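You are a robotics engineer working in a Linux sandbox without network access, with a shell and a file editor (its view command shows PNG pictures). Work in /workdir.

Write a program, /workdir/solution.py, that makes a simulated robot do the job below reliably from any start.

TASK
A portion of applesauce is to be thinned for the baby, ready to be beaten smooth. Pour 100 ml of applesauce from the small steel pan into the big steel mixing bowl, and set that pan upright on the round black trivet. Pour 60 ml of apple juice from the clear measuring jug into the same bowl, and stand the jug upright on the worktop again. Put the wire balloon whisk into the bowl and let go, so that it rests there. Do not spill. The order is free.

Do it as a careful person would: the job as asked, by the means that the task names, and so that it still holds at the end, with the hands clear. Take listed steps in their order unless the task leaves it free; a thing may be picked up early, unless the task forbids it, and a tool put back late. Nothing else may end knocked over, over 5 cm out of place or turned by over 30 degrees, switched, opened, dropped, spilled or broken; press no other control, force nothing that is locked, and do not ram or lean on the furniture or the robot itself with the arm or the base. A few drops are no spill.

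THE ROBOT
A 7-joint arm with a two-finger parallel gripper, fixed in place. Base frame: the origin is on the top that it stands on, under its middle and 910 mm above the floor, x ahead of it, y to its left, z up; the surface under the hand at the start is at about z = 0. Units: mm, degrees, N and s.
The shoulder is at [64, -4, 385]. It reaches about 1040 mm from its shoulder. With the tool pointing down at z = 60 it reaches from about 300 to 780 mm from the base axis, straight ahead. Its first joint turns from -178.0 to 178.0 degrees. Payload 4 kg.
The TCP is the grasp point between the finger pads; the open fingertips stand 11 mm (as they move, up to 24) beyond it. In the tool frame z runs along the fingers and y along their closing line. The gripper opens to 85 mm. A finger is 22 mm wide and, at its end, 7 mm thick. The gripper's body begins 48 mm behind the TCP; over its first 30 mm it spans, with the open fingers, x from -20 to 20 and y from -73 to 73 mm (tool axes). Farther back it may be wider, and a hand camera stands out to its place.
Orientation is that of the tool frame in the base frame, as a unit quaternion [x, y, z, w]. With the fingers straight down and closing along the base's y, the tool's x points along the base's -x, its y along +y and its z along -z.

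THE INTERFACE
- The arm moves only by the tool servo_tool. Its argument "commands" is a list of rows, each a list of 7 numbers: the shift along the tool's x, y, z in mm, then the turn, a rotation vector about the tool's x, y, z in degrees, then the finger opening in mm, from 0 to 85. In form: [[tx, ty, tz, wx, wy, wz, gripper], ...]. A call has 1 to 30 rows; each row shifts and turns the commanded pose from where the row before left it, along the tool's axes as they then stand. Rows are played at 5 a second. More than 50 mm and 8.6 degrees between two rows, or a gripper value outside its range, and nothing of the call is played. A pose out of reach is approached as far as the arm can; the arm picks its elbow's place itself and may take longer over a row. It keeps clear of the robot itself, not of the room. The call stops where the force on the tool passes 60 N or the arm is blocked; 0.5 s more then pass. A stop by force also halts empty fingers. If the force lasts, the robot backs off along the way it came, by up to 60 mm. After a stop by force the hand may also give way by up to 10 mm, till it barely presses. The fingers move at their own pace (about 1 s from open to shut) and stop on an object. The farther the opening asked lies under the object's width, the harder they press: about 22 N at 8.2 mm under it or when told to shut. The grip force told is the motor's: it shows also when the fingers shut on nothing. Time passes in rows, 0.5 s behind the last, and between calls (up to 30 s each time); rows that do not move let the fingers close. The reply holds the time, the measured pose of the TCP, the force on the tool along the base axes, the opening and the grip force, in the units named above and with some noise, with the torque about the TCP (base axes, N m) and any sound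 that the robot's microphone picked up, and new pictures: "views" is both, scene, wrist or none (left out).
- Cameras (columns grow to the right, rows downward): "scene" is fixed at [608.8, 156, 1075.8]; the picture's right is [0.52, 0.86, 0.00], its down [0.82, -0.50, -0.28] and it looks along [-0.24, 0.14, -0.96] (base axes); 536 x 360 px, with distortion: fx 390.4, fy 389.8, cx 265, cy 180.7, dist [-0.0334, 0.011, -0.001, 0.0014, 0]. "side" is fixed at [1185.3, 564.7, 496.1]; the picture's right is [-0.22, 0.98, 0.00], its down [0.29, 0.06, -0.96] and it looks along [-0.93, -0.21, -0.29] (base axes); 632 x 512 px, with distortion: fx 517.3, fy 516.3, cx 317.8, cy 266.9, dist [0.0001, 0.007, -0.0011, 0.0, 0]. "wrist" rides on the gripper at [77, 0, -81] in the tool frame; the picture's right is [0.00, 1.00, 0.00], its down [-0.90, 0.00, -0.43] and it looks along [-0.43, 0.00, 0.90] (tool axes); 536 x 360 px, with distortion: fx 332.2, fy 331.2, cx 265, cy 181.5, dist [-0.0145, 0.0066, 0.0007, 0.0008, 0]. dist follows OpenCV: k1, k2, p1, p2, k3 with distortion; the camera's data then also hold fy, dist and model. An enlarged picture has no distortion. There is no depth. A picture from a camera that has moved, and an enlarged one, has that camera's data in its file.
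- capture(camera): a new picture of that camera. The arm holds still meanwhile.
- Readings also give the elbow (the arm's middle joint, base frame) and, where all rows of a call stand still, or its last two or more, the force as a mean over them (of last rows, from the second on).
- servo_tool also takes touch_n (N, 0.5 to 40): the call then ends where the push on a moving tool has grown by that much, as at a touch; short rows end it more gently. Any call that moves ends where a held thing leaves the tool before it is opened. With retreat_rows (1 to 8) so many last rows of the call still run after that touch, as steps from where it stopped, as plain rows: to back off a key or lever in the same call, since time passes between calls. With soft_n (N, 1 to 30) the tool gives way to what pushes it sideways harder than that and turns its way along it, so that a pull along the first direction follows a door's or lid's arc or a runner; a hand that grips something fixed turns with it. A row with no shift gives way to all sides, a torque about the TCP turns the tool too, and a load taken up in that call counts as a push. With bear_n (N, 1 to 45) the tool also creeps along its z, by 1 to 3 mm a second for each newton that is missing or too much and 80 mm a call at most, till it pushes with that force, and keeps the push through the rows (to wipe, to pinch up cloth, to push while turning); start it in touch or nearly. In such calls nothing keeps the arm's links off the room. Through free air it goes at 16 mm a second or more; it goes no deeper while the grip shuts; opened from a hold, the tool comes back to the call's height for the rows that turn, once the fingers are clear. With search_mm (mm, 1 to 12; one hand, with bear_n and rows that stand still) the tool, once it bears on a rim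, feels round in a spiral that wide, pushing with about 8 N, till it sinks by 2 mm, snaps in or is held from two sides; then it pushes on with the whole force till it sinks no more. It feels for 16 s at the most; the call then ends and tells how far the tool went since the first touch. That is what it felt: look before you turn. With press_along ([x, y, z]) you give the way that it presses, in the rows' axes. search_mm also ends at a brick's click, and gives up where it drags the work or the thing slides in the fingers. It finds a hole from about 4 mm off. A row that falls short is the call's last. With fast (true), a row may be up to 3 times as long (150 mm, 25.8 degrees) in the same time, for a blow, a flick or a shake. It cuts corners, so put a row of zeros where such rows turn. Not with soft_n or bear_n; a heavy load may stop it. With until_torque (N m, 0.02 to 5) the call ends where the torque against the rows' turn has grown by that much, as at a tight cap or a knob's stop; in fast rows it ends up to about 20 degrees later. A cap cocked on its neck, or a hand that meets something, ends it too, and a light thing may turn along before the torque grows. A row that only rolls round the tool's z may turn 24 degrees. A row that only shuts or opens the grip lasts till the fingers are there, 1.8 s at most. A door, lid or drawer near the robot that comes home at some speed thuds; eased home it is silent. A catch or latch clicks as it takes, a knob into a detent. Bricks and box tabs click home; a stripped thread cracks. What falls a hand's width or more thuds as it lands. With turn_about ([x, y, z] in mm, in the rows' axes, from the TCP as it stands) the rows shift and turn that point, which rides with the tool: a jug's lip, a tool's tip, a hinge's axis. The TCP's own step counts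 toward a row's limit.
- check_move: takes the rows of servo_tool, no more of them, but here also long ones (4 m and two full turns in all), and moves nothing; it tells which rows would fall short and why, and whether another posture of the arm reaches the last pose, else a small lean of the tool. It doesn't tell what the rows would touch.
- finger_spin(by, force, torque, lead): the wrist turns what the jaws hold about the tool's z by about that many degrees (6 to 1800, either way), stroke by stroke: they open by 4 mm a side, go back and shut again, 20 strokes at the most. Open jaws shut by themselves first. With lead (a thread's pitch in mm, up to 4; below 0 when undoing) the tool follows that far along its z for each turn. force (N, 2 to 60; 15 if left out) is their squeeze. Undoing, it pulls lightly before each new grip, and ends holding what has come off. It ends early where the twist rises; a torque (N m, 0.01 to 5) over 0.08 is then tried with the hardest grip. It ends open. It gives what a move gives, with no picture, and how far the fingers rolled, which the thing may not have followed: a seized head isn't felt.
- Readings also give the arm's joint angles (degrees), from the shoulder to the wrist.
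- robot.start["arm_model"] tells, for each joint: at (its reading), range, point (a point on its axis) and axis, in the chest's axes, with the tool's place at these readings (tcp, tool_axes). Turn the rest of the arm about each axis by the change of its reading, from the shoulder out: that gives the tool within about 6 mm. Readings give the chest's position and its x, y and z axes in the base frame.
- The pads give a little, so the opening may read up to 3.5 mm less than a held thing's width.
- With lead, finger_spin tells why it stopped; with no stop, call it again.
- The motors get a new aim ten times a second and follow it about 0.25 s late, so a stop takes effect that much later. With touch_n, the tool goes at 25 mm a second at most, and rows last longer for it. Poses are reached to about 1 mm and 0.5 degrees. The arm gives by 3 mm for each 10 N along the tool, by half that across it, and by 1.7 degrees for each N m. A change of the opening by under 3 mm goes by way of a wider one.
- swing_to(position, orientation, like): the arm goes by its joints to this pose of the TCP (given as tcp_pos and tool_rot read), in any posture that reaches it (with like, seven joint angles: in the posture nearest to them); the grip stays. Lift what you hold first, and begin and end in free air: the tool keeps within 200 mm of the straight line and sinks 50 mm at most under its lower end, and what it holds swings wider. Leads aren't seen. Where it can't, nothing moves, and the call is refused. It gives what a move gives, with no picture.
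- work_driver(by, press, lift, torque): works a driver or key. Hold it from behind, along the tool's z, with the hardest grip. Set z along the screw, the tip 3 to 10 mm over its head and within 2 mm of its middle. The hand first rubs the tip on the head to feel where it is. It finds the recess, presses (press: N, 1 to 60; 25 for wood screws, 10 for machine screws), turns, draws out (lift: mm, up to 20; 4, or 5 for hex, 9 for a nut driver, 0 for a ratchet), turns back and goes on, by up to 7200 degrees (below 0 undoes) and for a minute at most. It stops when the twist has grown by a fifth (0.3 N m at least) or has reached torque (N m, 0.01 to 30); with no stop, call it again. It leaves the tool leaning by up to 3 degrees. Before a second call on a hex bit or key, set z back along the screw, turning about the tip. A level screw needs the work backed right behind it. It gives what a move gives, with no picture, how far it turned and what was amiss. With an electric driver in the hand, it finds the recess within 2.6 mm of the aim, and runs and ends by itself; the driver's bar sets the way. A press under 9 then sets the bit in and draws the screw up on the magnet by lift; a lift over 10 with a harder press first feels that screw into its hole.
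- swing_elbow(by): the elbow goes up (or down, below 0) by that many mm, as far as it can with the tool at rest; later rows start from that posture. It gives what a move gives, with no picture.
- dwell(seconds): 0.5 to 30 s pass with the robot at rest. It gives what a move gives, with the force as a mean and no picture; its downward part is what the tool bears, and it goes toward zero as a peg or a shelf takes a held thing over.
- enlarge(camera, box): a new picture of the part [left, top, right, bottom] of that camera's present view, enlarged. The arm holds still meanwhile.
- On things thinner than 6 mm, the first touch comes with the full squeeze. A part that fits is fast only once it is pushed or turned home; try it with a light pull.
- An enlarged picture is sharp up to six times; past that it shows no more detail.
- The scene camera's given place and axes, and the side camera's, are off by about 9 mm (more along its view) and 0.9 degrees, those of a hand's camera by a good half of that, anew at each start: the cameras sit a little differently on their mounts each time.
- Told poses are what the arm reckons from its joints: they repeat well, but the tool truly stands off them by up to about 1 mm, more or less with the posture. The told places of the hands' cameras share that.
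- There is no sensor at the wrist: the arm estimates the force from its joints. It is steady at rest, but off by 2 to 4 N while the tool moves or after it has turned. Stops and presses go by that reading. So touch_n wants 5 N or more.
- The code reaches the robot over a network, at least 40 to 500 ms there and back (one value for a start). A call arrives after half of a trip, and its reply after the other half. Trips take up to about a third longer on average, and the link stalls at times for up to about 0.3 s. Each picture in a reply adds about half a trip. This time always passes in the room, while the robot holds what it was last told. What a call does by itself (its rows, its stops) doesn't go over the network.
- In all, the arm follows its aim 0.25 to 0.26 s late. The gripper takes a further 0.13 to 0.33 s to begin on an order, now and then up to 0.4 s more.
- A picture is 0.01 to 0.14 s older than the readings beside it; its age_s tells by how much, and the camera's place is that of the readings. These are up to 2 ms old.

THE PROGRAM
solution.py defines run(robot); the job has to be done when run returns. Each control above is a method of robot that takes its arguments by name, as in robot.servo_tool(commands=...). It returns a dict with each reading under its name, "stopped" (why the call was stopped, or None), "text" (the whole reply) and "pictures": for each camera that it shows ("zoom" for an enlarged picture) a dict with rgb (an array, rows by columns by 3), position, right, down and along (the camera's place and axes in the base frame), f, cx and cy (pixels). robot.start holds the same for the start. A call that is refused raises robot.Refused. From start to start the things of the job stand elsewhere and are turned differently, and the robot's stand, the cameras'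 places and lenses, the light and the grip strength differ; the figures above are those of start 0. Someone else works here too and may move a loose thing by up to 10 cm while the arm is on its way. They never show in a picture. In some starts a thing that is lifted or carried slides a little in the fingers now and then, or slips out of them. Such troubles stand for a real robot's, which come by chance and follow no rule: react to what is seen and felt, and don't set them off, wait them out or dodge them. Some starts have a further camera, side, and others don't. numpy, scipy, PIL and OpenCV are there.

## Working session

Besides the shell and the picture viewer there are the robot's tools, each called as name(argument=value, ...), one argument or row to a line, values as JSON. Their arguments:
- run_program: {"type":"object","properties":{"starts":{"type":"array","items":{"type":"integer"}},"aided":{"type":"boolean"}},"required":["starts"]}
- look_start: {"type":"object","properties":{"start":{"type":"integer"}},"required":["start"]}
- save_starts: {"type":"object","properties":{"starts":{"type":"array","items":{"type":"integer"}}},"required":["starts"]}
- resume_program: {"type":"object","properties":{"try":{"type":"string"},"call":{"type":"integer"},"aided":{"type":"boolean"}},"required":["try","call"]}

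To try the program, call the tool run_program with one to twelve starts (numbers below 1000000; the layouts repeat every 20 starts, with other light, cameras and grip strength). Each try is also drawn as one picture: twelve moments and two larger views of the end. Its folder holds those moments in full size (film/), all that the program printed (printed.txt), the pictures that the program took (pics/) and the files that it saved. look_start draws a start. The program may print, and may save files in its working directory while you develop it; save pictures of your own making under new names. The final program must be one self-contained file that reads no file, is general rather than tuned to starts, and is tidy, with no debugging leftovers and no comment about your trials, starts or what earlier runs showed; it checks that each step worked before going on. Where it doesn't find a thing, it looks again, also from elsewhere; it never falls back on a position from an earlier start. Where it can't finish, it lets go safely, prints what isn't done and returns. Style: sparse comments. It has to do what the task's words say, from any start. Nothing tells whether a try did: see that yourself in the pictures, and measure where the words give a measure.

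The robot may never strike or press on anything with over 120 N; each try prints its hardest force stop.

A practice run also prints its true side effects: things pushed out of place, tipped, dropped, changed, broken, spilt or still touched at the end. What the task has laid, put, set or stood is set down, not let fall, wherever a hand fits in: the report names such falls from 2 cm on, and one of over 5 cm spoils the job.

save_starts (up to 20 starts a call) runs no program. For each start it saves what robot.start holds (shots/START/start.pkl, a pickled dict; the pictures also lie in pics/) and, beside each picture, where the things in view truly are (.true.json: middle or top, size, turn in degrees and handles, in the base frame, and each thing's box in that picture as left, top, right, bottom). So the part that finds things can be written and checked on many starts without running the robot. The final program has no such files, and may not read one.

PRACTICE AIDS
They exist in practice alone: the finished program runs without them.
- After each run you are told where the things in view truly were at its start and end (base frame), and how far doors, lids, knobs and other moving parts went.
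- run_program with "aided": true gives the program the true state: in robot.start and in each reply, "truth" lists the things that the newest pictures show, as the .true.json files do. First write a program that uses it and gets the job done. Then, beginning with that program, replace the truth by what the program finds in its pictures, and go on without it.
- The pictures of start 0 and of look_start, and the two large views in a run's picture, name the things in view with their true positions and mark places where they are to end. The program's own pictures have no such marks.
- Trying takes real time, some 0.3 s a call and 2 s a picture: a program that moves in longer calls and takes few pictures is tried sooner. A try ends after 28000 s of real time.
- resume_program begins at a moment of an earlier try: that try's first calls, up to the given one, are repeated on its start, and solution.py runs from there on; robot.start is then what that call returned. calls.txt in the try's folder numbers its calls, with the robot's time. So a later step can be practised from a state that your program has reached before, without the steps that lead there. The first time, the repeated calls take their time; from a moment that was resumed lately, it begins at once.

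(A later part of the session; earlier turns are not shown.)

View /tmp/m.png

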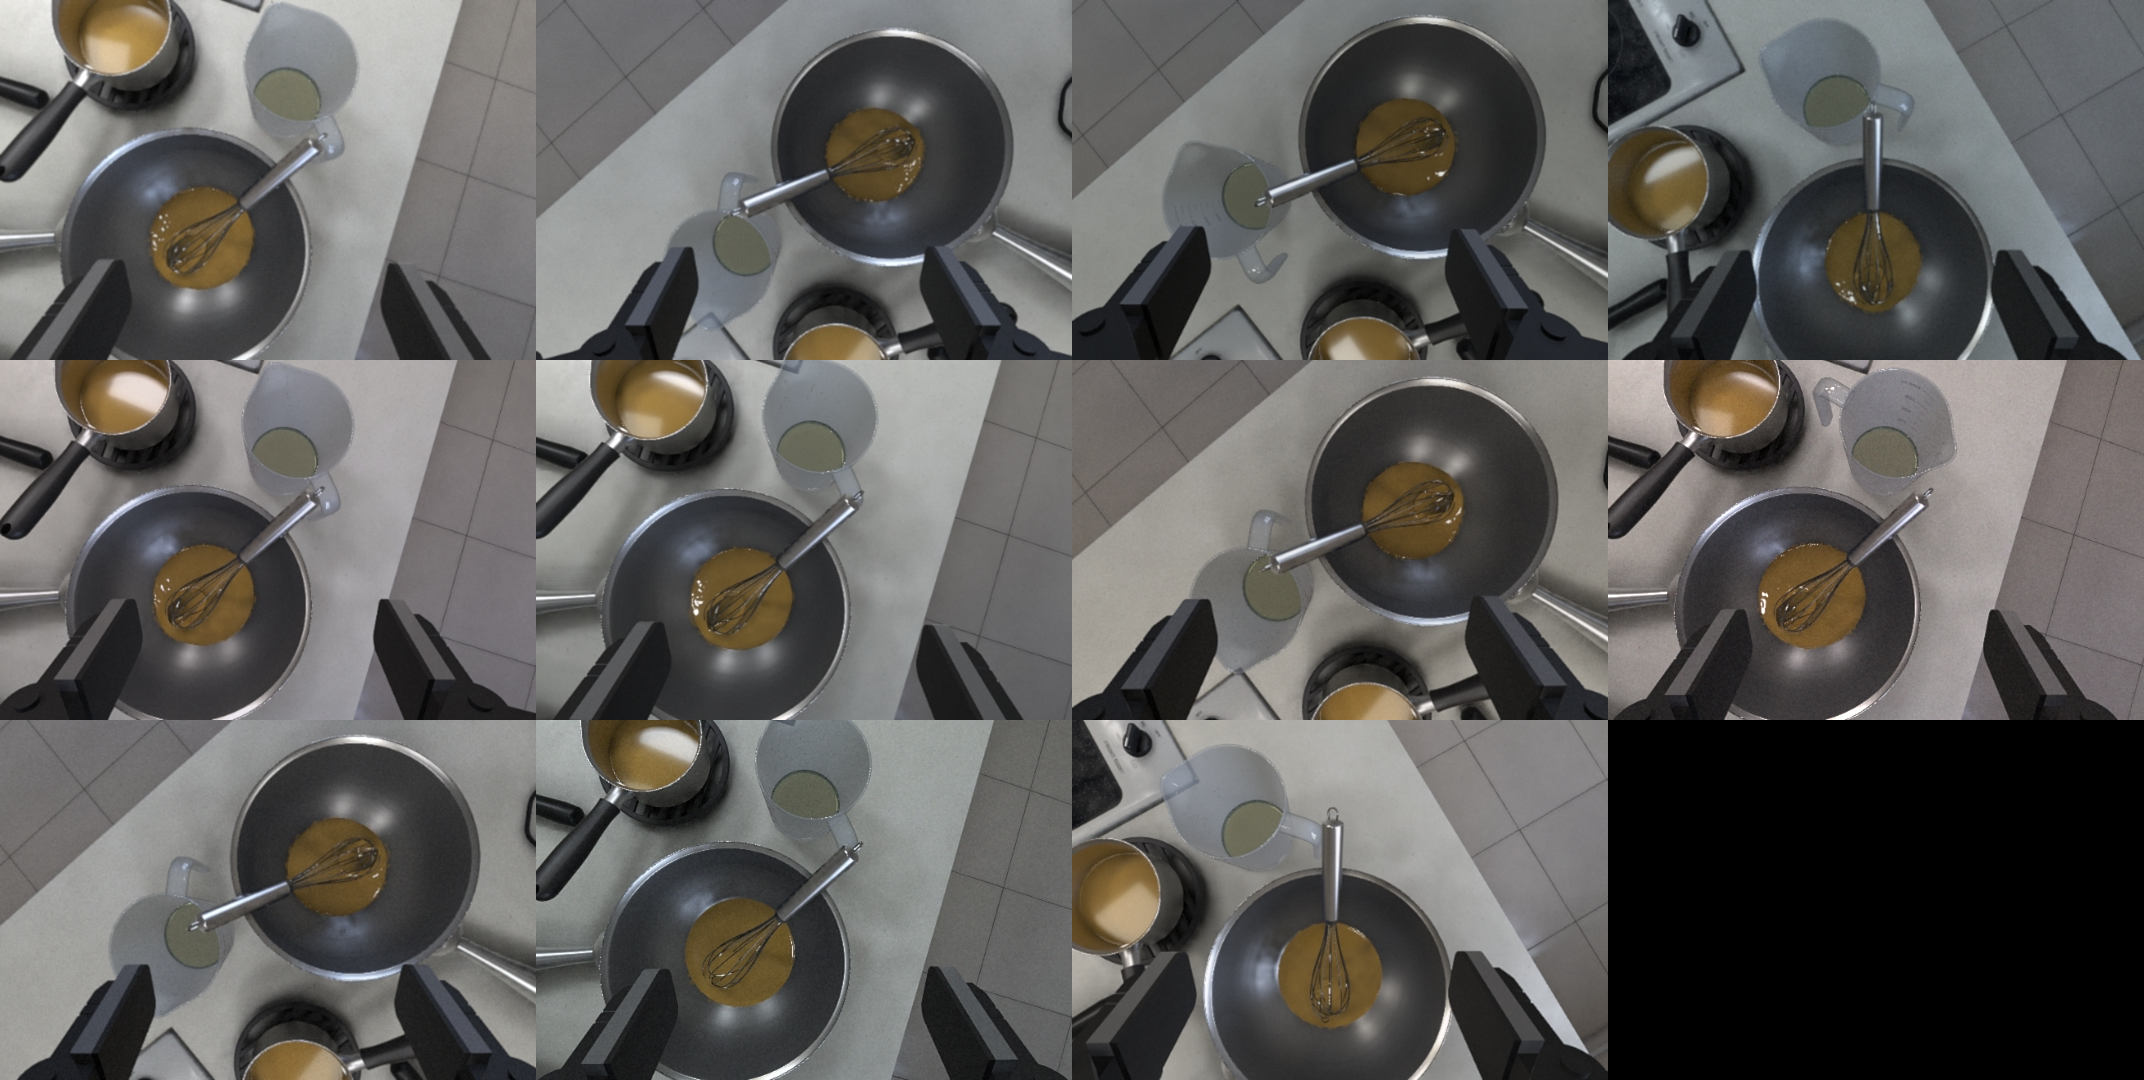

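```bash
cd /workdir; cat build.sh; wc -l src/*; cat src/a_head.py src/b_shapes.py
```

```text
#!/bin/sh
cd /workdir; cat src/[a-y]_*.py > solution.py
[ "$1" = final ] || cat src/z_dev.py "$@" >> solution.py
python3 -c "import ast;ast.parse(open('/workdir/solution.py').read())" && wc -l solution.py
   99 src/a_head.py
  263 src/b_shapes.py
  168 src/c_view.py
  238 src/d_arm.py
  252 src/e_sight.py
  437 src/f_job.py
   91 src/z_dev.py
 1548 total
"""Pour applesauce and apple juice into the mixing bowl and rest the whisk in it (mm, degrees, ml)."""
from collections import namedtuple
from contextlib import suppress
from functools import cache
from itertools import product

import cv2
import numpy as np
from scipy import ndimage
from scipy.optimize import brentq, least_squares
from scipy.spatial.transform import Rotation as Rot

SAUCE_ML = 100
JUICE_ML = 60

X, Y, Z = np.eye(3)


class Trouble(Exception):
    """A step did not work."""


class Lost(Trouble):
    """A thing was not found anywhere."""


class Short(Trouble):
    """A move ended short of its goal."""


# ---------------------------------------------------------------- geometry

def unit(v):
    v = np.asarray(v, float)
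    return v / (np.linalg.norm(v, axis=-1, keepdims=True) + 1e-12)


def shift(x=0.0, y=0.0, z=0.0):
    T = np.eye(4)
    T[:3, 3] = x, y, z
    return T


def turn(axis, degrees=1.0, about=(0, 0, 0)):
    T = np.eye(4)
    T[:3, :3] = cv2.Rodrigues(np.radians(np.asarray(axis, float) * degrees))[0]
    T[:3, 3] = about - T[:3, :3] @ about
    return T


def nudge(x):
    return shift(*x[:3]) @ turn(x[3:6])


def inv(T):
    return np.linalg.inv(T)


def apply(T, points):
    return np.asarray(points, float) @ np.swapaxes(T[..., :3, :3], -1, -2) + (T[:3, 3] if T.ndim == 2 else T[:, None, :3, 3])


def standing(x, y, yaw=0.0, z=0.0):
    return shift(x, y, z) @ turn(Z, yaw)


def raised(T, height):
    return shift(z=max(0, height - T[2, 3])) @ T


def heading(v):
    return np.degrees(np.arctan2(v[1], v[0]))


def toward(degrees):
    t = np.radians(degrees)
    return np.stack([np.cos(t), np.sin(t), 0 * t], -1)


def wrap(degrees):
    return (degrees + 180) % 360 - 180


def tilt_of(T):
    return np.degrees(np.arccos(np.clip(T[2, 2], -1, 1)))


def apart(A, B):
    """Distance and angle between two poses."""
    return np.linalg.norm(A[:3, 3] - B[:3, 3]), np.degrees(Rot.from_matrix(A[:3, :3].T @ B[:3, :3]).magnitude())


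def resample(rows, spacing):
    rows = np.asarray(rows, float)
    s = np.r_[0, np.cumsum(np.linalg.norm(np.diff(rows, axis=0), axis=1))]
    at = np.linspace(0, s[-1], int(s[-1] / spacing) + 2)
    return np.stack([np.interp(at, s, column) for column in rows.T], 1)


# ---------------------------------------------------------------- shapes
# Each thing's frame lies under its axis, with x along the handle (for the whisk: toward the balloon).

def ring(radius, z, spout=None, count=96):
    t = np.linspace(-180, 180, count, endpoint=False)
    if spout:
        at, out, width = spout
        radius = radius + out * np.exp(-(wrap(t - at) / width) ** 2)[:, None]
    return radius * toward(t) + z * Z


def bar_sides(eye, spine):
    """Silhouettes of a bar with an oval section, given by rows of x, z, half width and half thickness."""
    middle = np.c_[spine[:, 0], np.zeros(len(spine)), spine[:, 1]]
    along = unit(np.gradient(middle, axis=0))
    out = unit(np.cross(along, middle - eye))
    wide, thick = spine[:, 2:3] * Y, spine[:, 3:4] * np.cross(along, Y)
    share = unit(np.c_[(out * wide).sum(1), (out * thick).sum(1)])
    half = share[:, :1] * wide + share[:, 1:] * thick
    return [middle + half, middle - half]


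def cone_sides(eye, foot, slope, low, high):
    cosine = (foot + slope * eye[2]) / (np.hypot(*eye[:2]) + 1e-9)
    if cosine > 0.8:
        return []
    z = np.linspace(low, high, 24)[:, None]
    return [(foot + slope * z) * toward(heading(eye) + s * np.degrees(np.arccos(cosine))) + z * Z for s in (1, -1)]


class Hollow(namedtuple("Hollow", "floor radius slope top")):
    """The conical inside of a vessel. A liquid's surface is where up . point = level, in the vessel's frame."""

    def volume(self, up, level):
        z = np.linspace(self.floor, self.top, 1500)
        r = self.radius + self.slope * z
        d = np.clip((level - up[2] * z) / (r * max(np.hypot(*up[:2]), 1e-3)), -1, 1)
        return np.mean(r * r * (np.arccos(-d) + d * np.sqrt(1 - d * d))) * (self.top - self.floor) / 1000

    def level(self, up, volume):
        return brentq(lambda level: self.volume(up, level) - volume, -100, 200)

    def shore(self, up, level):
        """The liquid's edge along the wall and, where the floor lies bare, across it."""
        lean, r = max(np.hypot(*up[:2]), 1e-3), self.radius + self.slope * self.floor
        wet = np.degrees(np.arccos(np.clip((up[2] * self.floor - level) / (r * lean), -0.9999, 0.9999)))
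        out = toward(heading(-up) + np.linspace(-wet, wet, 120))
        z = ((level - self.radius * out @ up) / (up[2] + self.slope * out @ up))[:, None]
        wall = (self.radius + self.slope * z) * out + z * Z
        return wall, np.linspace(wall[0], wall[-1], 40)[3:-3]


class Thing:
    """A kind of thing, known by its outline.

    levels: heights at which the outline is sought; sure: the least fit that counts as found;
    posts: its bulk as upright cylinders (x, radius, bottom, top), rounded off below.
    """
    round, sure, elevation = False, 0.5, 86

    @staticmethod
    def field(image):
        """Edge directions as doubled-angle vectors, of length near 1 for any clear edge, however faint."""
        gy, gx = np.gradient(blur(image, 0.7))
        xx, yy, xy = (blur(g, 0.8) for g in (gx * gx, gy * gy, gx * gy))
        return np.dstack([xx - yy, 2 * xy]) / (xx + yy + 0.5 * blur(xx + yy, 3) + 2)[..., None]

    @classmethod
    def pattern(cls, view, T):
        """The outline as it falls on the nearest of the levels, with the field's value wanted at each point."""
        points, tangents = [], []
        for curve in cls.curves(view, T):
            level = min(cls.levels, key=lambda z: abs(z - curve[:, 2].mean()))
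            points.append(view.eye + (curve - view.eye) * (view.eye[2] - level) / (view.eye[2] - curve[:, 2:]))
            tangents.append(np.gradient(points[-1], axis=0))
        tangents = np.concatenate(tangents)
        return np.concatenate(points), -toward(2 * heading(tangents.T))[:, :2] / len(tangents)

    @classmethod
    def confirm(cls, view, T, score):
        return settle(cls, [view], T)

    @classmethod
    def recheck(cls, view, T):
        """The pose from a close view that may show only a part of the thing; None if it is not there."""
        fitted, fit = refine(cls, [view], T)
        rival, rival_fit = settle(cls, [view], fitted)
        beaten = rival_fit > fit + 0.03 and max(apart(rival, T)) > 10
        return fitted if fit > 0.8 * cls.sure and max(apart(fitted, T)) < 10 and not beaten else None

    @classmethod
    def curves(cls, view, T):
        return [apply(T, c) for c in cls.outline(apply(inv(T), view.eye))]

    @staticmethod
    def looks_right(view, T):
        return True


class Bowl(Thing):
    name, radius, height, middle = "mixing bowl", 129.6, 124.7, (0, 0, 110)
    round, levels = True, (5, 125)
    posts = [(0, 130, 118, 125)]
    foot, floor, rise = 54.7, 5.2, 0.91

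    @staticmethod
    def shore(radius):
        return ring(radius, Bowl.floor + Bowl.rise * max(0, radius - Bowl.foot))

    @staticmethod
    def volume(radius):
        return np.pi * Bowl.rise * (radius ** 3 - Bowl.foot ** 3) / 3000

    @staticmethod
    def outline(eye):
        return [ring(Bowl.radius, Bowl.height, count=150), ring(123.1, 121.7, count=100), ring(50, 4, count=40)]


class Trivet(Thing):
    name, radius, height, middle = "trivet", 90.5, 18, (0, 0, 15)
    round, levels, sure = True, (15,), 0.6
    posts = [(0, 91, 0, 18)]

    @staticmethod
    def outline(eye):
        return [ring(Trivet.radius, 14.5)]

    @staticmethod
    def looks_right(view, T):
        inside, outside = (view.colour(apply(T, ring(r, 15))).sum() for r in (84, 115))
        return inside < 0.65 * outside


class Pan(Thing):
    name, radius, height, middle = "pan", 68.25, 71.9, (70, 0, 70)
    levels, sure, elevation, yaw_step = (73,), 0.7, 70, 2
    posts = [(0, 72, 0, 72), (115, 22, 48, 80), (160, 24, 60, 90), (202, 20, 72, 98)]
    lip = np.array([0, -75.6, 71.9])
    lip_ahead, lip_heights = 8, ((0, 15, 36), (225, 215, 158))
    handle = resample([(92, 58, 12, 9), (110, 63, 11.3, 9), (130, 68, 13, 9), (160, 76, 15, 9),
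                       (190, 84, 15.3, 9), (208, 89, 14.5, 8)], 4)

    @staticmethod
    def outline(eye):
        return [ring(Pan.radius, Pan.height, (-90, 7.4, 15.8))] + bar_sides(eye, Pan.handle)

    @staticmethod
    def looks_right(view, T):
        return view.is_orange(apply(T, ring(25, 50)))


class Jug(Thing):
    name, radius, height, middle = "jug", 59.9, 145.3, (10, 0, 85)
    levels, sure, elevation, yaw_step = (8, 142), 0.55, 55, 4
    posts = [(0, 60, 0, 146), (-55, 17, 110, 146), (88, 16, 22, 140)]
    lip = np.array([-70.5, 0, 145.3])
    foot, slope = 50.4, 0.0654
    hollow = Hollow(floor=4.0, radius=47.3, slope=slope, top=145.3)
    lip_ahead, lip_heights = -22, ((0, 38, 52, 62, 74), (298, 245, 205, 180, 162))
    handle = resample([(x, z, 11, 6) for x, z in
                       [(64, 133), (82, 133), (91, 130), (96, 122), (97, 110), (95, 34)]], 4)

    @staticmethod
    def outline(eye):
        rim = np.roll(ring(Jug.radius, Jug.height, (180, 11, 17.6), 288), 30, axis=0)
        return ([rim[:60], rim[60::3], ring(Jug.foot, 3, count=48)]
                + bar_sides(eye, Jug.handle) + cone_sides(eye, Jug.foot, Jug.slope, 10, 125))

    @staticmethod
    def looks_right(view, T):
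        return not view.is_orange(apply(T, ring(35, 120)), 1.5)


class Whisk(Thing):
    """Wires and glints make no steady outline, so the whisk is known as a patch of fine detail on plain ground."""
    name, middle = "whisk", (0, 0, 20)
    levels, sure, yaw_step = (19,), 0.78, 2
    posts = [(x, 22, 0, 30) for x in (-125, -85, -45, -5)] + [(x, 30, 0, 53) for x in (40, 80, 115)]
    profile = np.array([(-143, 3), (-136, 10), (-26, 10.7), (-18, 5), (0, 7), (20, 11), (40, 16), (60, 21.5),
                        (80, 25.5), (97, 27), (108, 26), (118, 23.7), (130, 17.5), (138, 11), (144, 2)])

    @staticmethod
    def field(image):
        image = np.log(image + 30)
        detail = blur((blur(image, 0.6) - blur(image, 1.2)) ** 2, 0.9)
        return (detail / (detail + 0.3 * blur(detail, 3) + 3 * np.median(detail) + 1e-5))[..., None]

    @classmethod
    @cache
    def patches(cls, step):
        """A grid of points, which of them the whisk covers, and how much detail at the others counts against it."""
        x, y = np.meshgrid(np.arange(-200, 201.0, step), np.arange(-60, 61.0, step))
        body = np.abs(y) < np.interp(x, *cls.profile.T, left=-1, right=-1)
        away = ndimage.distance_transform_edt(~body, sampling=(step, 0.5 * step))
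        return np.stack([x, y, 19 + 0 * x], -1), body, ((away > 4) & (away < 20)) * (1 + 4 * (np.abs(y) < 10))

    @classmethod
    def pattern(cls, view, T):
        points, body, around = cls.patches(1)
        used = body + around > 0
        return apply(T, points[used]), (body / body.sum() - around / around.sum())[used, None]

    @classmethod
    def detail_in(cls, view, T, *parts):
        """The mean detail in each part of the grid; nan where too little of the part is seen."""
        uv = view.project(apply(T, cls.patches(2)[0]))
        detail, seen = cls.field(sample(view.grey, uv))[..., 0], view.shows(uv)
        return [np.average(detail, weights=part * seen) if np.count_nonzero(part * seen) > 40 else np.nan for part in parts]

    @classmethod
    def confirm(cls, view, T, score):
        points, body, around = cls.patches(2)
        x, y, _ = np.moveaxis(points, -1, 0)
        parts = [x < -80, np.abs(x + 50) < 30, np.abs(x - 10) < 30] + [(x > 60) & (np.abs(y - k) < 8) for k in (-17, 0, 17)]
        ends = cls.detail_in(view, T, *[(around > 1) & (k * x > 150) for k in (-1, 1)])
        return T, score + np.nanmin(cls.detail_in(view, T, *(body & parts)) + [0.6]) - np.nan_to_num(ends, nan=0.2).mean()

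    @classmethod
    def recheck(cls, view, T):
        _, body, around = cls.patches(2)
        shifts = np.array(list(product(range(-40, 41, 8), range(-14, 15, 2))))
        contrast = np.nan_to_num([np.subtract(*cls.detail_in(view, T @ shift(*xy), body, around)) for xy in shifts])
        near = contrast * (np.abs(shifts) <= (8, 6)).all(1)
        return T @ shift(0, shifts[near.argmax(), 1] / 2) if near.max() > max(0.2, 0.85 * contrast.max()) else None

    @staticmethod
    def looks_right(view, T):
        through, around = (view.colour(apply(T @ shift(97), ring(r, 25))).sum() for r in (17, 55))
        return 0.6 < through / around < 1.1


def finger_outline(grow=0.0):
    """The silhouette of the open fingers as the hand's camera sees it, in the tool frame."""
    tip, half, inner, outer = 11 + grow, 9.7 + grow, 42.5 - grow, 50.8 + grow
    corners = np.array([(half, outer, tip - 12), (half, outer, tip), (half, inner, tip), (-half, inner, tip), (-half, inner, tip - 28)])
    return [np.linspace(a, b, count + 2)[1:-1] * (1, side, 1)
            for side in (1, -1) for a, b, count in zip(corners, corners[1:], (6, 6, 14, 18))]


Grip = namedtuple("Grip", "tool opening gaps leeway", defaults=[10])


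def hand_at(x, z, pitch):
    """The tool at (x, 0, z), closing along y and pointing toward -x, pitch degrees below level."""
    return shift(x, 0, z) @ turn(Y, 270 - pitch)


def whisk_grips():
    """Grips round the handle, as deep as the fingertips can go without touching the worktop."""
    for x, flip, pitch, lean in product((-45, -110), (0, 180), (66, 78, 90, 102, 114), (0, -10, 10, -20, 20)):
        on_axis = shift(x, 0, 20 + 0.07 * x) @ turn(X, lean) @ turn(Z, flip) @ hand_at(0, 0, pitch)
        depth = min(14, (on_axis[2, 3] - 2.5 - np.abs(on_axis[2, :2]) @ (11, 27)) / -on_axis[2, 2])
        if depth > 5:
            yield Grip(on_axis @ shift(z=depth - 24), 40, (16, 26))


PAN_GRIP = Grip(hand_at(106, 62, 48), 60, (17, 30))
PAN_PINCH = [Grip(hand_at(110, 68, 90) @ turn(Z, flip), 55, (17, 30)) for flip in (0, 180)]
JUG_GRIP = Grip(hand_at(75.5, 125, 72), 48, (16, 26), 15)
JUG_PINCH = [Grip(turn(Z, side * at) @ shift(56.5) @ turn(Z, lean) @ hand_at(0, 134, pitch), 36, (1, 14))
             for side in (1, -1) for at in range(35, 146, 15) for lean in (90, -90) for pitch in (42, 55, 70)]
WHISK_GRIPS = list(whisk_grips())
```

```bash
cd /workdir; cat src/c_view.py src/d_arm.py
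```

```text
# ---------------------------------------------------------------- pictures

class View:
    """A picture with its camera; mount corrects the camera's told pose, in the camera's own axes."""

    def __init__(self, pic, mount=np.eye(4)):
        self.rgb = np.asarray(pic["rgb"], np.float32)
        self.grey = self.rgb.mean(2)
        self.smooth = blur(self.rgb, 0.7)
        self.linear = blur((self.rgb / 255) ** 2.2, 0.7)
        self.told = shift(*pic["position"])
        self.told[:3, :3] = Rot.from_matrix(np.array([pic["right"], pic["down"], pic["along"]]).T).as_matrix()
        self.f = np.array([pic["f"], pic.get("fy", pic["f"])])
        self.c = np.array([pic["cx"], pic["cy"]])
        self.dist = np.array(pic.get("dist", np.zeros(5)), float)
        self.size = np.array(self.rgb.shape[1::-1])
        self.visible = np.pad(np.ones(self.size[::-1] - 10, np.float32), 5)
        self.correct(mount)

    def correct(self, mount):
        T = self.told @ mount
        self.eye, self.axes = T[:3, 3], T[:3, :3]

    def project(self, points):
        c = (np.asarray(points, float) - self.eye) @ self.axes
        depth = np.maximum(c[..., 2], 1.0)
        x, y = np.clip(c[..., 0] / depth, -2, 2), np.clip(c[..., 1] / depth, -2, 2)
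        k1, k2, p1, p2, k3 = self.dist
        r2 = x * x + y * y
        k = 1 + r2 * (k1 + r2 * (k2 + r2 * k3))
        return np.stack([x * k + 2 * p1 * x * y + p2 * (r2 + 2 * x * x),
                         y * k + 2 * p2 * x * y + p1 * (r2 + 2 * y * y)], -1) * self.f + self.c

    def hide(self, points):
        cv2.fillConvexPoly(self.visible, cv2.convexHull(self.project(points).astype(np.int32)), 0)

    def shows(self, uv):
        return sample(self.visible, uv) > 0.99

    def pixels_per_mm(self, point):
        return self.f[0] / max((point - self.eye) @ self.axes[:, 2], 50)

    def colour(self, points):
        return np.median(sample(self.smooth, self.project(points)), axis=0)

    def is_orange(self, points, ratio=1.35):
        red, _, blue = self.colour(points)
        return red > ratio * blue


def sample(image, uv):
    flat = np.asarray(uv, np.float32).reshape(len(uv), -1, 2)
    out = cv2.remap(image, flat[..., 0], flat[..., 1], cv2.INTER_LINEAR, borderMode=cv2.BORDER_REPLICATE)
    return out.reshape(uv.shape[:-1] + image.shape[2:])


def blur(image, sigma):
    return cv2.GaussianBlur(image, (0, 0), sigma)


def level_grid(centre, cells, step, z=0.0):
    axis = np.arange(-cells, cells + 1) * step
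    return np.stack(np.meshgrid(axis + centre[0], axis + centre[1], z), -1)[:, :, 0]


def locate(thing, view, centre, span, count=3):
    """Poses of a thing standing within span of centre, with how well each fits, best first."""
    step = np.clip(1 / view.pixels_per_mm(np.r_[centre[:2], 0]), 2.0, 3.0)
    yaws = [0] if thing.round else np.arange(0, 360, thing.yaw_step)
    patterns = [thing.pattern(view, standing(*centre[:2], yaw, centre[2])) for yaw in yaws]
    half = int(max(np.abs(points - centre)[:, :2].max() for points, _ in patterns) / step) + 2
    grid = level_grid(centre, int(span / step) + half, step)
    fields = {}
    for z in thing.levels:
        uv = view.project(grid + z * Z)
        fields[z] = np.float32(thing.field(sample(view.grey, uv)) * view.shows(uv)[..., None])
    best, best_yaw = -np.inf, 0
    for yaw, (points, values) in zip(yaws, patterns):
        cells = np.rint((points - centre) / step).astype(int) + half
        score = 0
        for z, field in fields.items():
            on = np.abs(points[:, 2] - z) < 1
            template = np.zeros((2 * half + 1, 2 * half + 1, field.shape[2]), np.float32)
            np.add.at(template, (cells[on, 1], cells[on, 0]), values[on])
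            score = score + cv2.matchTemplate(field, template, cv2.TM_CCORR)
        best, best_yaw = np.maximum(best, score), np.where(score > best, yaw, best_yaw)
    peaks = np.argwhere((best == ndimage.maximum_filter(best, 15)) & (best > 0.03))
    found = [(standing(*grid[r + half, c + half, :2], best_yaw[r, c], centre[2]), best[r, c])
             for r, c in sorted(peaks, key=lambda peak: -best[tuple(peak)])[:4 * count]]
    found = [(T, score) for T, score in found if thing.looks_right(view, T)][:count]
    return sorted((thing.confirm(view, T, score) for T, score in found), key=lambda item: -item[1])


Edges = namedtuple("Edges", "at normal weight seen")


def find_edges(view, curves, reach):
    """For each point of the curves, the picture's edge within reach pixels across it."""
    lines = [view.project(c) for c in curves]
    uv = np.concatenate(lines)
    along = unit(np.concatenate([np.gradient(line, axis=0) for line in lines]))
    normal = along[:, ::-1] * (1, -1)
    s = np.arange(-reach - 1, reach + 1.01, 0.5)
    patch = sample(view.linear, uv[:, None, None] + s[:, None, None] * normal[:, None, None]
                   + np.arange(-3, 4)[:, None] * along[:, None, None])
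    patch *= 116 / (patch.mean((1, 2, 3), keepdims=True) + 0.005) ** 0.55  # place edges in linear light, weigh in grey levels
    across = np.linalg.norm((patch[:, 2:] - patch[:, :-2]).mean(2), axis=-1) / 3 ** 0.5
    lengthwise = np.linalg.norm(patch[:, 1:-1, 4:].mean(2) - patch[:, 1:-1, :3].mean(2), axis=-1) / 4 / 3 ** 0.5
    g, s = across[:, 1:-1], s[2:-2]
    peak = (g >= across[:, 2:]) & (g >= across[:, :-2]) & (g > 2.5 * lengthwise[:, 1:-1])
    merit = np.minimum(g, 8 + 0.1 * g) * peak * np.exp(-0.85 * (s / reach) ** 2)
    i, k = np.arange(len(uv)), merit.argmax(1)
    a, b, c = across[i, k], across[i, k + 1], across[i, k + 2]
    offset = s[k] + 0.25 * np.clip((a - c) / (a - 2 * b + c - 1e-9), -1, 1)
    seen = view.shows(uv)
    return Edges(uv + offset[:, None] * normal, normal, np.clip((b - 0.8) / 2, 0, 1) * seen * peak[i, k], seen)


def misfit(view, curves, edges):
    return ((view.project(np.concatenate(curves)) - edges.at) * edges.normal).sum(1)


def support(parts, least=0.6):
    """The share of the curves' visible points that lie on an edge; it drops where less than least is visible."""
    edges = [find_edges(view, curves, 2) for view, curves in parts]
    found = sum((e.weight * (np.abs(misfit(*part, e)) < 1.5)).sum() for part, e in zip(parts, edges))
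    return found / sum(max(e.seen.sum(), least * len(e.seen)) for e in edges)


def align(model, spread, reaches=(8, 5, 3, 2, 2), start=None):
    """Fit the parameters of model(x) -> [(view, curves)] to the edges; also gives the support."""
    spread = np.asarray(spread, float)
    x = np.zeros(len(spread)) if start is None else start
    for reach in reaches:
        edges = [find_edges(view, curves, reach) for view, curves in model(x)]

        def residuals(x):
            return np.concatenate([misfit(*part, e) * e.weight for part, e in zip(model(x), edges)] + [x / spread])

        x = least_squares(residuals, x, loss="cauchy", f_scale=max(0.5, reach / 4), x_scale=spread, max_nfev=12).x
    return x, support(model(x), 0.3)


def refine(thing, views, T, reaches=(8, 5, 3, 2, 2)):
    """Fit a standing thing's place and yaw."""
    outlines = [thing.outline(apply(inv(T), view.eye)) for view in views]

    def model(x):
        return [(view, [apply(T @ standing(*x), c) for c in curves]) for view, curves in zip(views, outlines)]

    x, found = align(model, [10, 10] if thing.round else [10, 10, 10], reaches)
    return T @ standing(*x), found


def settle(thing, views, T):
    """The best pose of any yaw at about the place of T, with its support."""
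    def fit(T):
        return support([(view, thing.curves(view, T)) for view in views])

    poses = [refine(thing, views, T, (4, 3, 2))[0]]
    if not thing.round and fit(poses[0]) > 0.5 * thing.sure:
        turned = [poses[0] @ turn(Z, yaw) for yaw in np.arange(0, 360, thing.yaw_step)]
        fits = np.array([fit(T) for T in turned])
        fits *= fits == ndimage.maximum_filter1d(fits, 7, mode="wrap")
        poses += [refine(thing, views, turned[k], (3, 2))[0] for k in np.argsort(-fits)[:3]]
    return max(((T, fit(T)) for T in poses), key=lambda item: item[1])


# ---------------------------------------------------------------- arm

class Chain:
    """Forward and inverse kinematics, for batches, from the arm model that the robot reports."""

    def __init__(self, start):
        model = start["arm_model"]
        origin, axes = np.array(start["chest position"]), np.array(start["chest axes"])
        self.at = np.array(model["at"], float)
        self.lo, self.hi = np.array(model["range"], float).T
        self.point = np.array(model["point"]) @ axes + origin
        self.axis = unit(np.array(model["axis"]) @ axes)
        self.tcp = np.array(model["tcp"]) @ axes + origin
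        self.tool = Rot.from_matrix((np.array(model["tool_axes"]) @ axes).T).as_matrix()
        self.cross = np.array([np.cross(np.eye(3), a) for a in self.axis])

    def forward(self, q):
        t = np.radians(q - self.at)[..., None, None]
        turns = np.eye(3) + np.sin(t) * self.cross + (1 - np.cos(t)) * (self.cross @ self.cross)
        R, p = np.broadcast_to(np.eye(3), (len(q), 3, 3)), np.zeros((len(q), 3))
        points, axes = [], []
        for j in range(7):
            points.append(R @ self.point[j] + p)
            axes.append(R @ self.axis[j])
            R = R @ turns[:, j]
            p = points[-1] - R @ self.point[j]
        return R @ self.tcp + p, R @ self.tool, np.stack(points, 1), np.stack(axes, 1)

    def inverse(self, q, T):
        """Joint angles nearest to q for the poses T, how far they miss, and the joints' places."""
        lo, hi = self.lo + 4, self.hi - 4
        for _ in range(6):
            p, R, points, axes = self.forward(q)
            error = np.c_[T[:, :3, 3] - p, 300 * Rot.from_matrix(T[:, :3, :3] @ R.transpose(0, 2, 1)).as_rotvec()]
            miss = np.linalg.norm(error, axis=1)
            if miss.max() < 1:
                break
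            J = np.concatenate([np.cross(axes, p[:, None] - points), 300 * axes], 2)
            for _ in range(2):
                dq = np.degrees(J @ np.linalg.solve(J.transpose(0, 2, 1) @ J + 100 * np.eye(6), error[..., None]))[..., 0]
                J = J * ~(((q >= hi) & (dq > 0)) | ((q <= lo) & (dq < 0)))[..., None]
            q = np.clip(q + dq / np.maximum(1, np.abs(dq).max(1, keepdims=True) / 25), lo, hi)
        return q, miss, points


def spin_between(A, B):
    quat = Rot.from_matrix(B[..., :3, :3] @ np.swapaxes(A[..., :3, :3], -1, -2)).as_quat()
    return wrap(2 * np.degrees(np.arctan2(quat[..., 2], quat[..., 3])))


def between(A, B, spin, t):
    """Poses at the shares t of the way from A to B, turning by spin about the vertical."""
    spin, t = np.reshape(spin, (-1, 1)), np.reshape(t, (-1, 1))
    a, b = Rot.from_matrix(A[..., :3, :3]), Rot.from_matrix(B[..., :3, :3])
    lean = (a.inv() * Rot.from_rotvec(-spin * Z, degrees=True) * b).as_rotvec()
    T = A + t[..., None] * (B - A)
    T[:, :3, :3] = (Rot.from_rotvec(t * spin * Z, degrees=True) * a * Rot.from_rotvec(t * lean)).as_matrix()
    return T


def gap_to_posts(points, posts):
    """Level and upward distances from points to upright cylinders (x, y, top, radius, ...)."""
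    offset = points[..., None, :] - posts[:, :3]
    return np.linalg.norm(offset[..., :2], axis=-1) - posts[:, 3], offset[..., 2]


class Arm:
    """Plans and plays moves. While something is held, poses are those of the held thing."""
    BLOCKED = 1000
    HAND = np.array([(0, 0, 0, 22), (0, 42, -55, 26), (0, -42, -55, 26), (0, 0, -100, 42), (77, 0, -95, 25),
                     (-52, 0, -120, 30), (55, 25, -165, 28), (55, -25, -165, 28), (0, 0, -160, 46), (0, 0, -235, 48)])
    LINK_RADIUS, CLUTTER_HEIGHT, STAND_RADIUS = 52, 125, 290

    def __init__(self, robot):
        self.robot = robot
        self.chain = Chain(robot.start)
        self.base = self.chain.point[0] * (1, 1, 0)
        self.opening = 85
        self.held, self.grip, self.least_gap = None, np.eye(4), 0
        self.read(robot.start)

    def read(self, reply):
        self.tool = shift(*reply["tcp_pos"])
        self.tool[:3, :3] = Rot.from_quat(reply["tool_rot"]).as_matrix()
        self.q = np.array(reply["joint angles"], float)
        self.gap = reply["finger_gap"]
        return reply

    @property
    def pose(self):
        return self.tool @ inv(self.grip)

    def upright(self, tool):
        """A high pose with the fingers straight down, from which tool is reached without a further spin."""
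        out = (apply(tool, -310 * Z) - self.base) * (1, 1, 0)
        place = self.base + unit(out) * np.clip(np.linalg.norm(out), 400, 600) + 270 * Z
        return shift(*place) @ turn(Z, spin_between(turn(Y, 180), tool)) @ turn(Y, 180)

    def room(self, tool, joints, posts):
        """How far the arm, the hand and a thing held upright stay from the obstacles."""
        links = np.concatenate([np.linspace(joints[:, a], joints[:, a + 2], 5, axis=1)[:, 1:] for a in (1, 3)], 1)
        hand = apply(tool, self.HAND[:, :3])
        balls, radii = np.concatenate([links, hand], 1), np.r_[[self.LINK_RADIUS] * 8, self.HAND[:, 3]]
        side, above = gap_to_posts(balls, posts)
        side = np.hypot(side + posts[:, 3], (posts[:, 4] - balls[..., 2:]).clip(0)) - posts[:, 3]
        room = [np.hypot(side.clip(0), above.clip(0)).min(2) - radii,
                links[..., 2] - self.LINK_RADIUS - self.CLUTTER_HEIGHT,
                balls[..., 0] - radii + 20]  # the camera mast rises behind the arm's base
        if self.held:
            T = tool @ inv(self.grip)
            x, radius, low, _ = np.transpose(self.held.posts)
            side, above = gap_to_posts(apply(T, np.c_[x, 0 * x, low]), posts)
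            room.append(np.maximum(side - radius[:, None], above).min(2) + 1e3 * (T[:, 2, 2:3] < 0.99))
        return np.concatenate(room, 1).min(1)

    def strain(self, q, tool, room):
        """A cost for awkward postures and for nearness to obstacles and to the clutter around the robot's stand."""
        hand = apply(tool, self.HAND[1:, :3])
        side, above = gap_to_posts(hand, np.array([[*self.base[:2], self.CLUTTER_HEIGHT, self.STAND_RADIUS]]))
        over_stand = (np.maximum(side, above)[..., 0] - self.HAND[1:, 3]).min(1)
        slack = np.minimum(q - self.chain.lo, self.chain.hi - q)
        posture = 4 * ((1 - slack / 25).clip(0) ** 2).sum(1) + (q[:, 2] / 80) ** 2 + 3 * (1 - q[:, 1] / 22).clip(0) ** 2
        return posture + 4 * (1 - room / 25).clip(0, 1) ** 2 + (-over_stand / 20).clip(0)

    def rehearse(self, q, A, B, posts, either_way):
        """Follow each leg from A to B, also the long way round if allowed; gives the end angles, cost and spin."""
        count, A, B = len(q), A @ self.grip, B @ self.grip
        spin = spin_between(A, B)
        if either_way:
            spin, q, A, B = np.r_[spin, spin - np.copysign(360, spin)], np.r_[q, q], np.r_[A, A], np.r_[B, B]
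        worst, travel = 0, 0
        leeway = np.minimum(self.room(A, self.chain.forward(q)[2], posts) - 3, 0)
        for t in np.linspace(0, 1, 7 + int(np.abs(spin).max() / 30))[1:]:
            T = between(A, B, spin, t)
            new, miss, joints = self.chain.inverse(q, T)
            room = self.room(T, joints, posts)
            worst = np.maximum(worst, self.strain(new, T, room) + self.BLOCKED * ((miss > 3) | (room < leeway * (t < 1))))
            q, travel = new, travel + np.abs(new - q).max(1)
        cost = worst + travel / 200
        best = cost.reshape(-1, count).argmin(0) * count + np.arange(count)
        return q[best], cost[best], spin[best]

    def posture(self, uprights):
        """Joint angles, with the elbow on top, for poses with the fingers straight down."""
        q = np.tile([0.0, 40, 0, 80, 0, 60, 0], (len(uprights), 1))
        q[:, 0] = heading((uprights[:, :3, 3] - self.base).T)
        q[:, 6] = spin_between(self.chain.forward(q)[1], uprights)
        return self.chain.inverse(q, uprights)[0]

    def follow(self, routes, posts):
        """The cost of each route (BLOCKED or more where it fails) and the joint angles at its end.

        An empty hand swings to its route's first pose by the joints; a full one gets there upright.
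        """
        routes = np.array(routes).swapaxes(0, 1)
        count = routes.shape[1]
        if self.held:
            q, routes = np.tile(self.q, (count, 1)), np.r_[np.tile(self.pose, (1, count, 1, 1)), routes]
        else:
            q = self.posture(routes[0])
        cost = np.zeros(count)
        for leg, (A, B) in enumerate(zip(routes, routes[1:])):
            alive = cost < self.BLOCKED
            if alive.any():
                q[alive], more, _ = self.rehearse(q[alive], A[alive], B[alive], posts, self.held and leg == 0)
                cost[alive] += more
        return cost, q

    def choose(self, routes, posts, dislike=0):
        cost = self.follow(routes, posts)[0] + dislike
        if cost.min() >= self.BLOCKED:
            raise Trouble("the arm finds no clear way")
        return int(cost.argmin())

    @staticmethod
    def path(A, B, speed, rate, spin=None, grip=np.eye(4)):
        """One pose per row, easing in and out; speed and rate are the tool's most mm and degrees in a row."""
        spin = spin_between(A, B) if spin is None else spin
        probe = between(A, B, spin, np.linspace(0, 1, 21)) @ grip
        length, angle = 20 * np.max([apart(a, b) for a, b in zip(probe, probe[1:])], axis=0)
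        pace = np.r_[0.5, np.ones(max(int(np.ceil(max(length / speed, angle / rate))) - 1, 0)), 0.5]
        return list(between(A, B, spin, np.cumsum(pace) / pace.sum()))

    def play(self, poses, **options):
        tools = [self.tool] + [T @ self.grip for T in poses]
        steps = [inv(a) @ b for a, b in zip(tools, tools[1:])]
        rows = [np.r_[s[:3, 3], Rot.from_matrix(s[:3, :3]).as_rotvec(degrees=True), self.opening].tolist() for s in steps]
        for first in range(0, len(rows), 30):
            reply = self.read(self.robot.servo_tool(commands=rows[first:first + 30], **options))
            if self.held:
                self.feel_hold(reply)
            if reply["stopped"] and "touch_n" in options:
                return reply
            if reply["stopped"]:
                raise Trouble(f"a move was stopped: {reply['stopped']}")
        distance, angle = apart(self.tool, tools[-1])
        if distance > 15 or angle > 6:
            raise Short("a move fell short")
        return reply

    def feel_hold(self, reply):
        if reply["grip_force"] < 5:
            self.read(self.robot.dwell(seconds=1.5))
        if self.gap < self.least_gap:
            name, self.held, self.grip, self.opening = self.held.name, None, np.eye(4), 30
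            self.read(self.robot.servo_tool(commands=[[0, 0, -1, 0, 0, 0, self.opening]] * 3))
            raise Trouble(f"the {name} slipped out of the fingers")

    def move(self, T, speed=40, rate=8, spin=None, **options):
        return self.play(self.path(self.pose, T, speed, rate, spin, self.grip), **options)

    def travel(self, route, speed, rate, spin=None):
        stops = route @ self.grip
        tools = self.path(self.tool, stops[0], speed, rate, spin)
        for a, b in zip(stops, stops[1:]):
            tools += self.path(a, b, speed, rate)
        self.play(tools @ inv(self.grip))

    def carry(self, route, posts):
        self.travel(route, 26, 6, self.rehearse(self.q[None], self.pose[None], route[0][None], posts, True)[2][0])

    def swing(self, q):
        place, axes, _, _ = self.chain.forward(q[None])
        try:
            reply = self.robot.swing_to(position=place[0].tolist(), orientation=Rot.from_matrix(axes[0]).as_quat().tolist(),
                                        like=q.tolist())
        except self.robot.Refused as refusal:
            if np.abs(q - self.q).max() < 25:
                raise Trouble(f"a swing was refused: {refusal}") from refusal
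            self.swing((q + self.q) / 2)
            return self.swing(q)
        if self.read(reply)["stopped"]:
            raise Trouble(f"a move was stopped: {reply['stopped']}")

    def fingers(self, opening):
        self.opening = opening
        self.play([self.pose] * 3)
```

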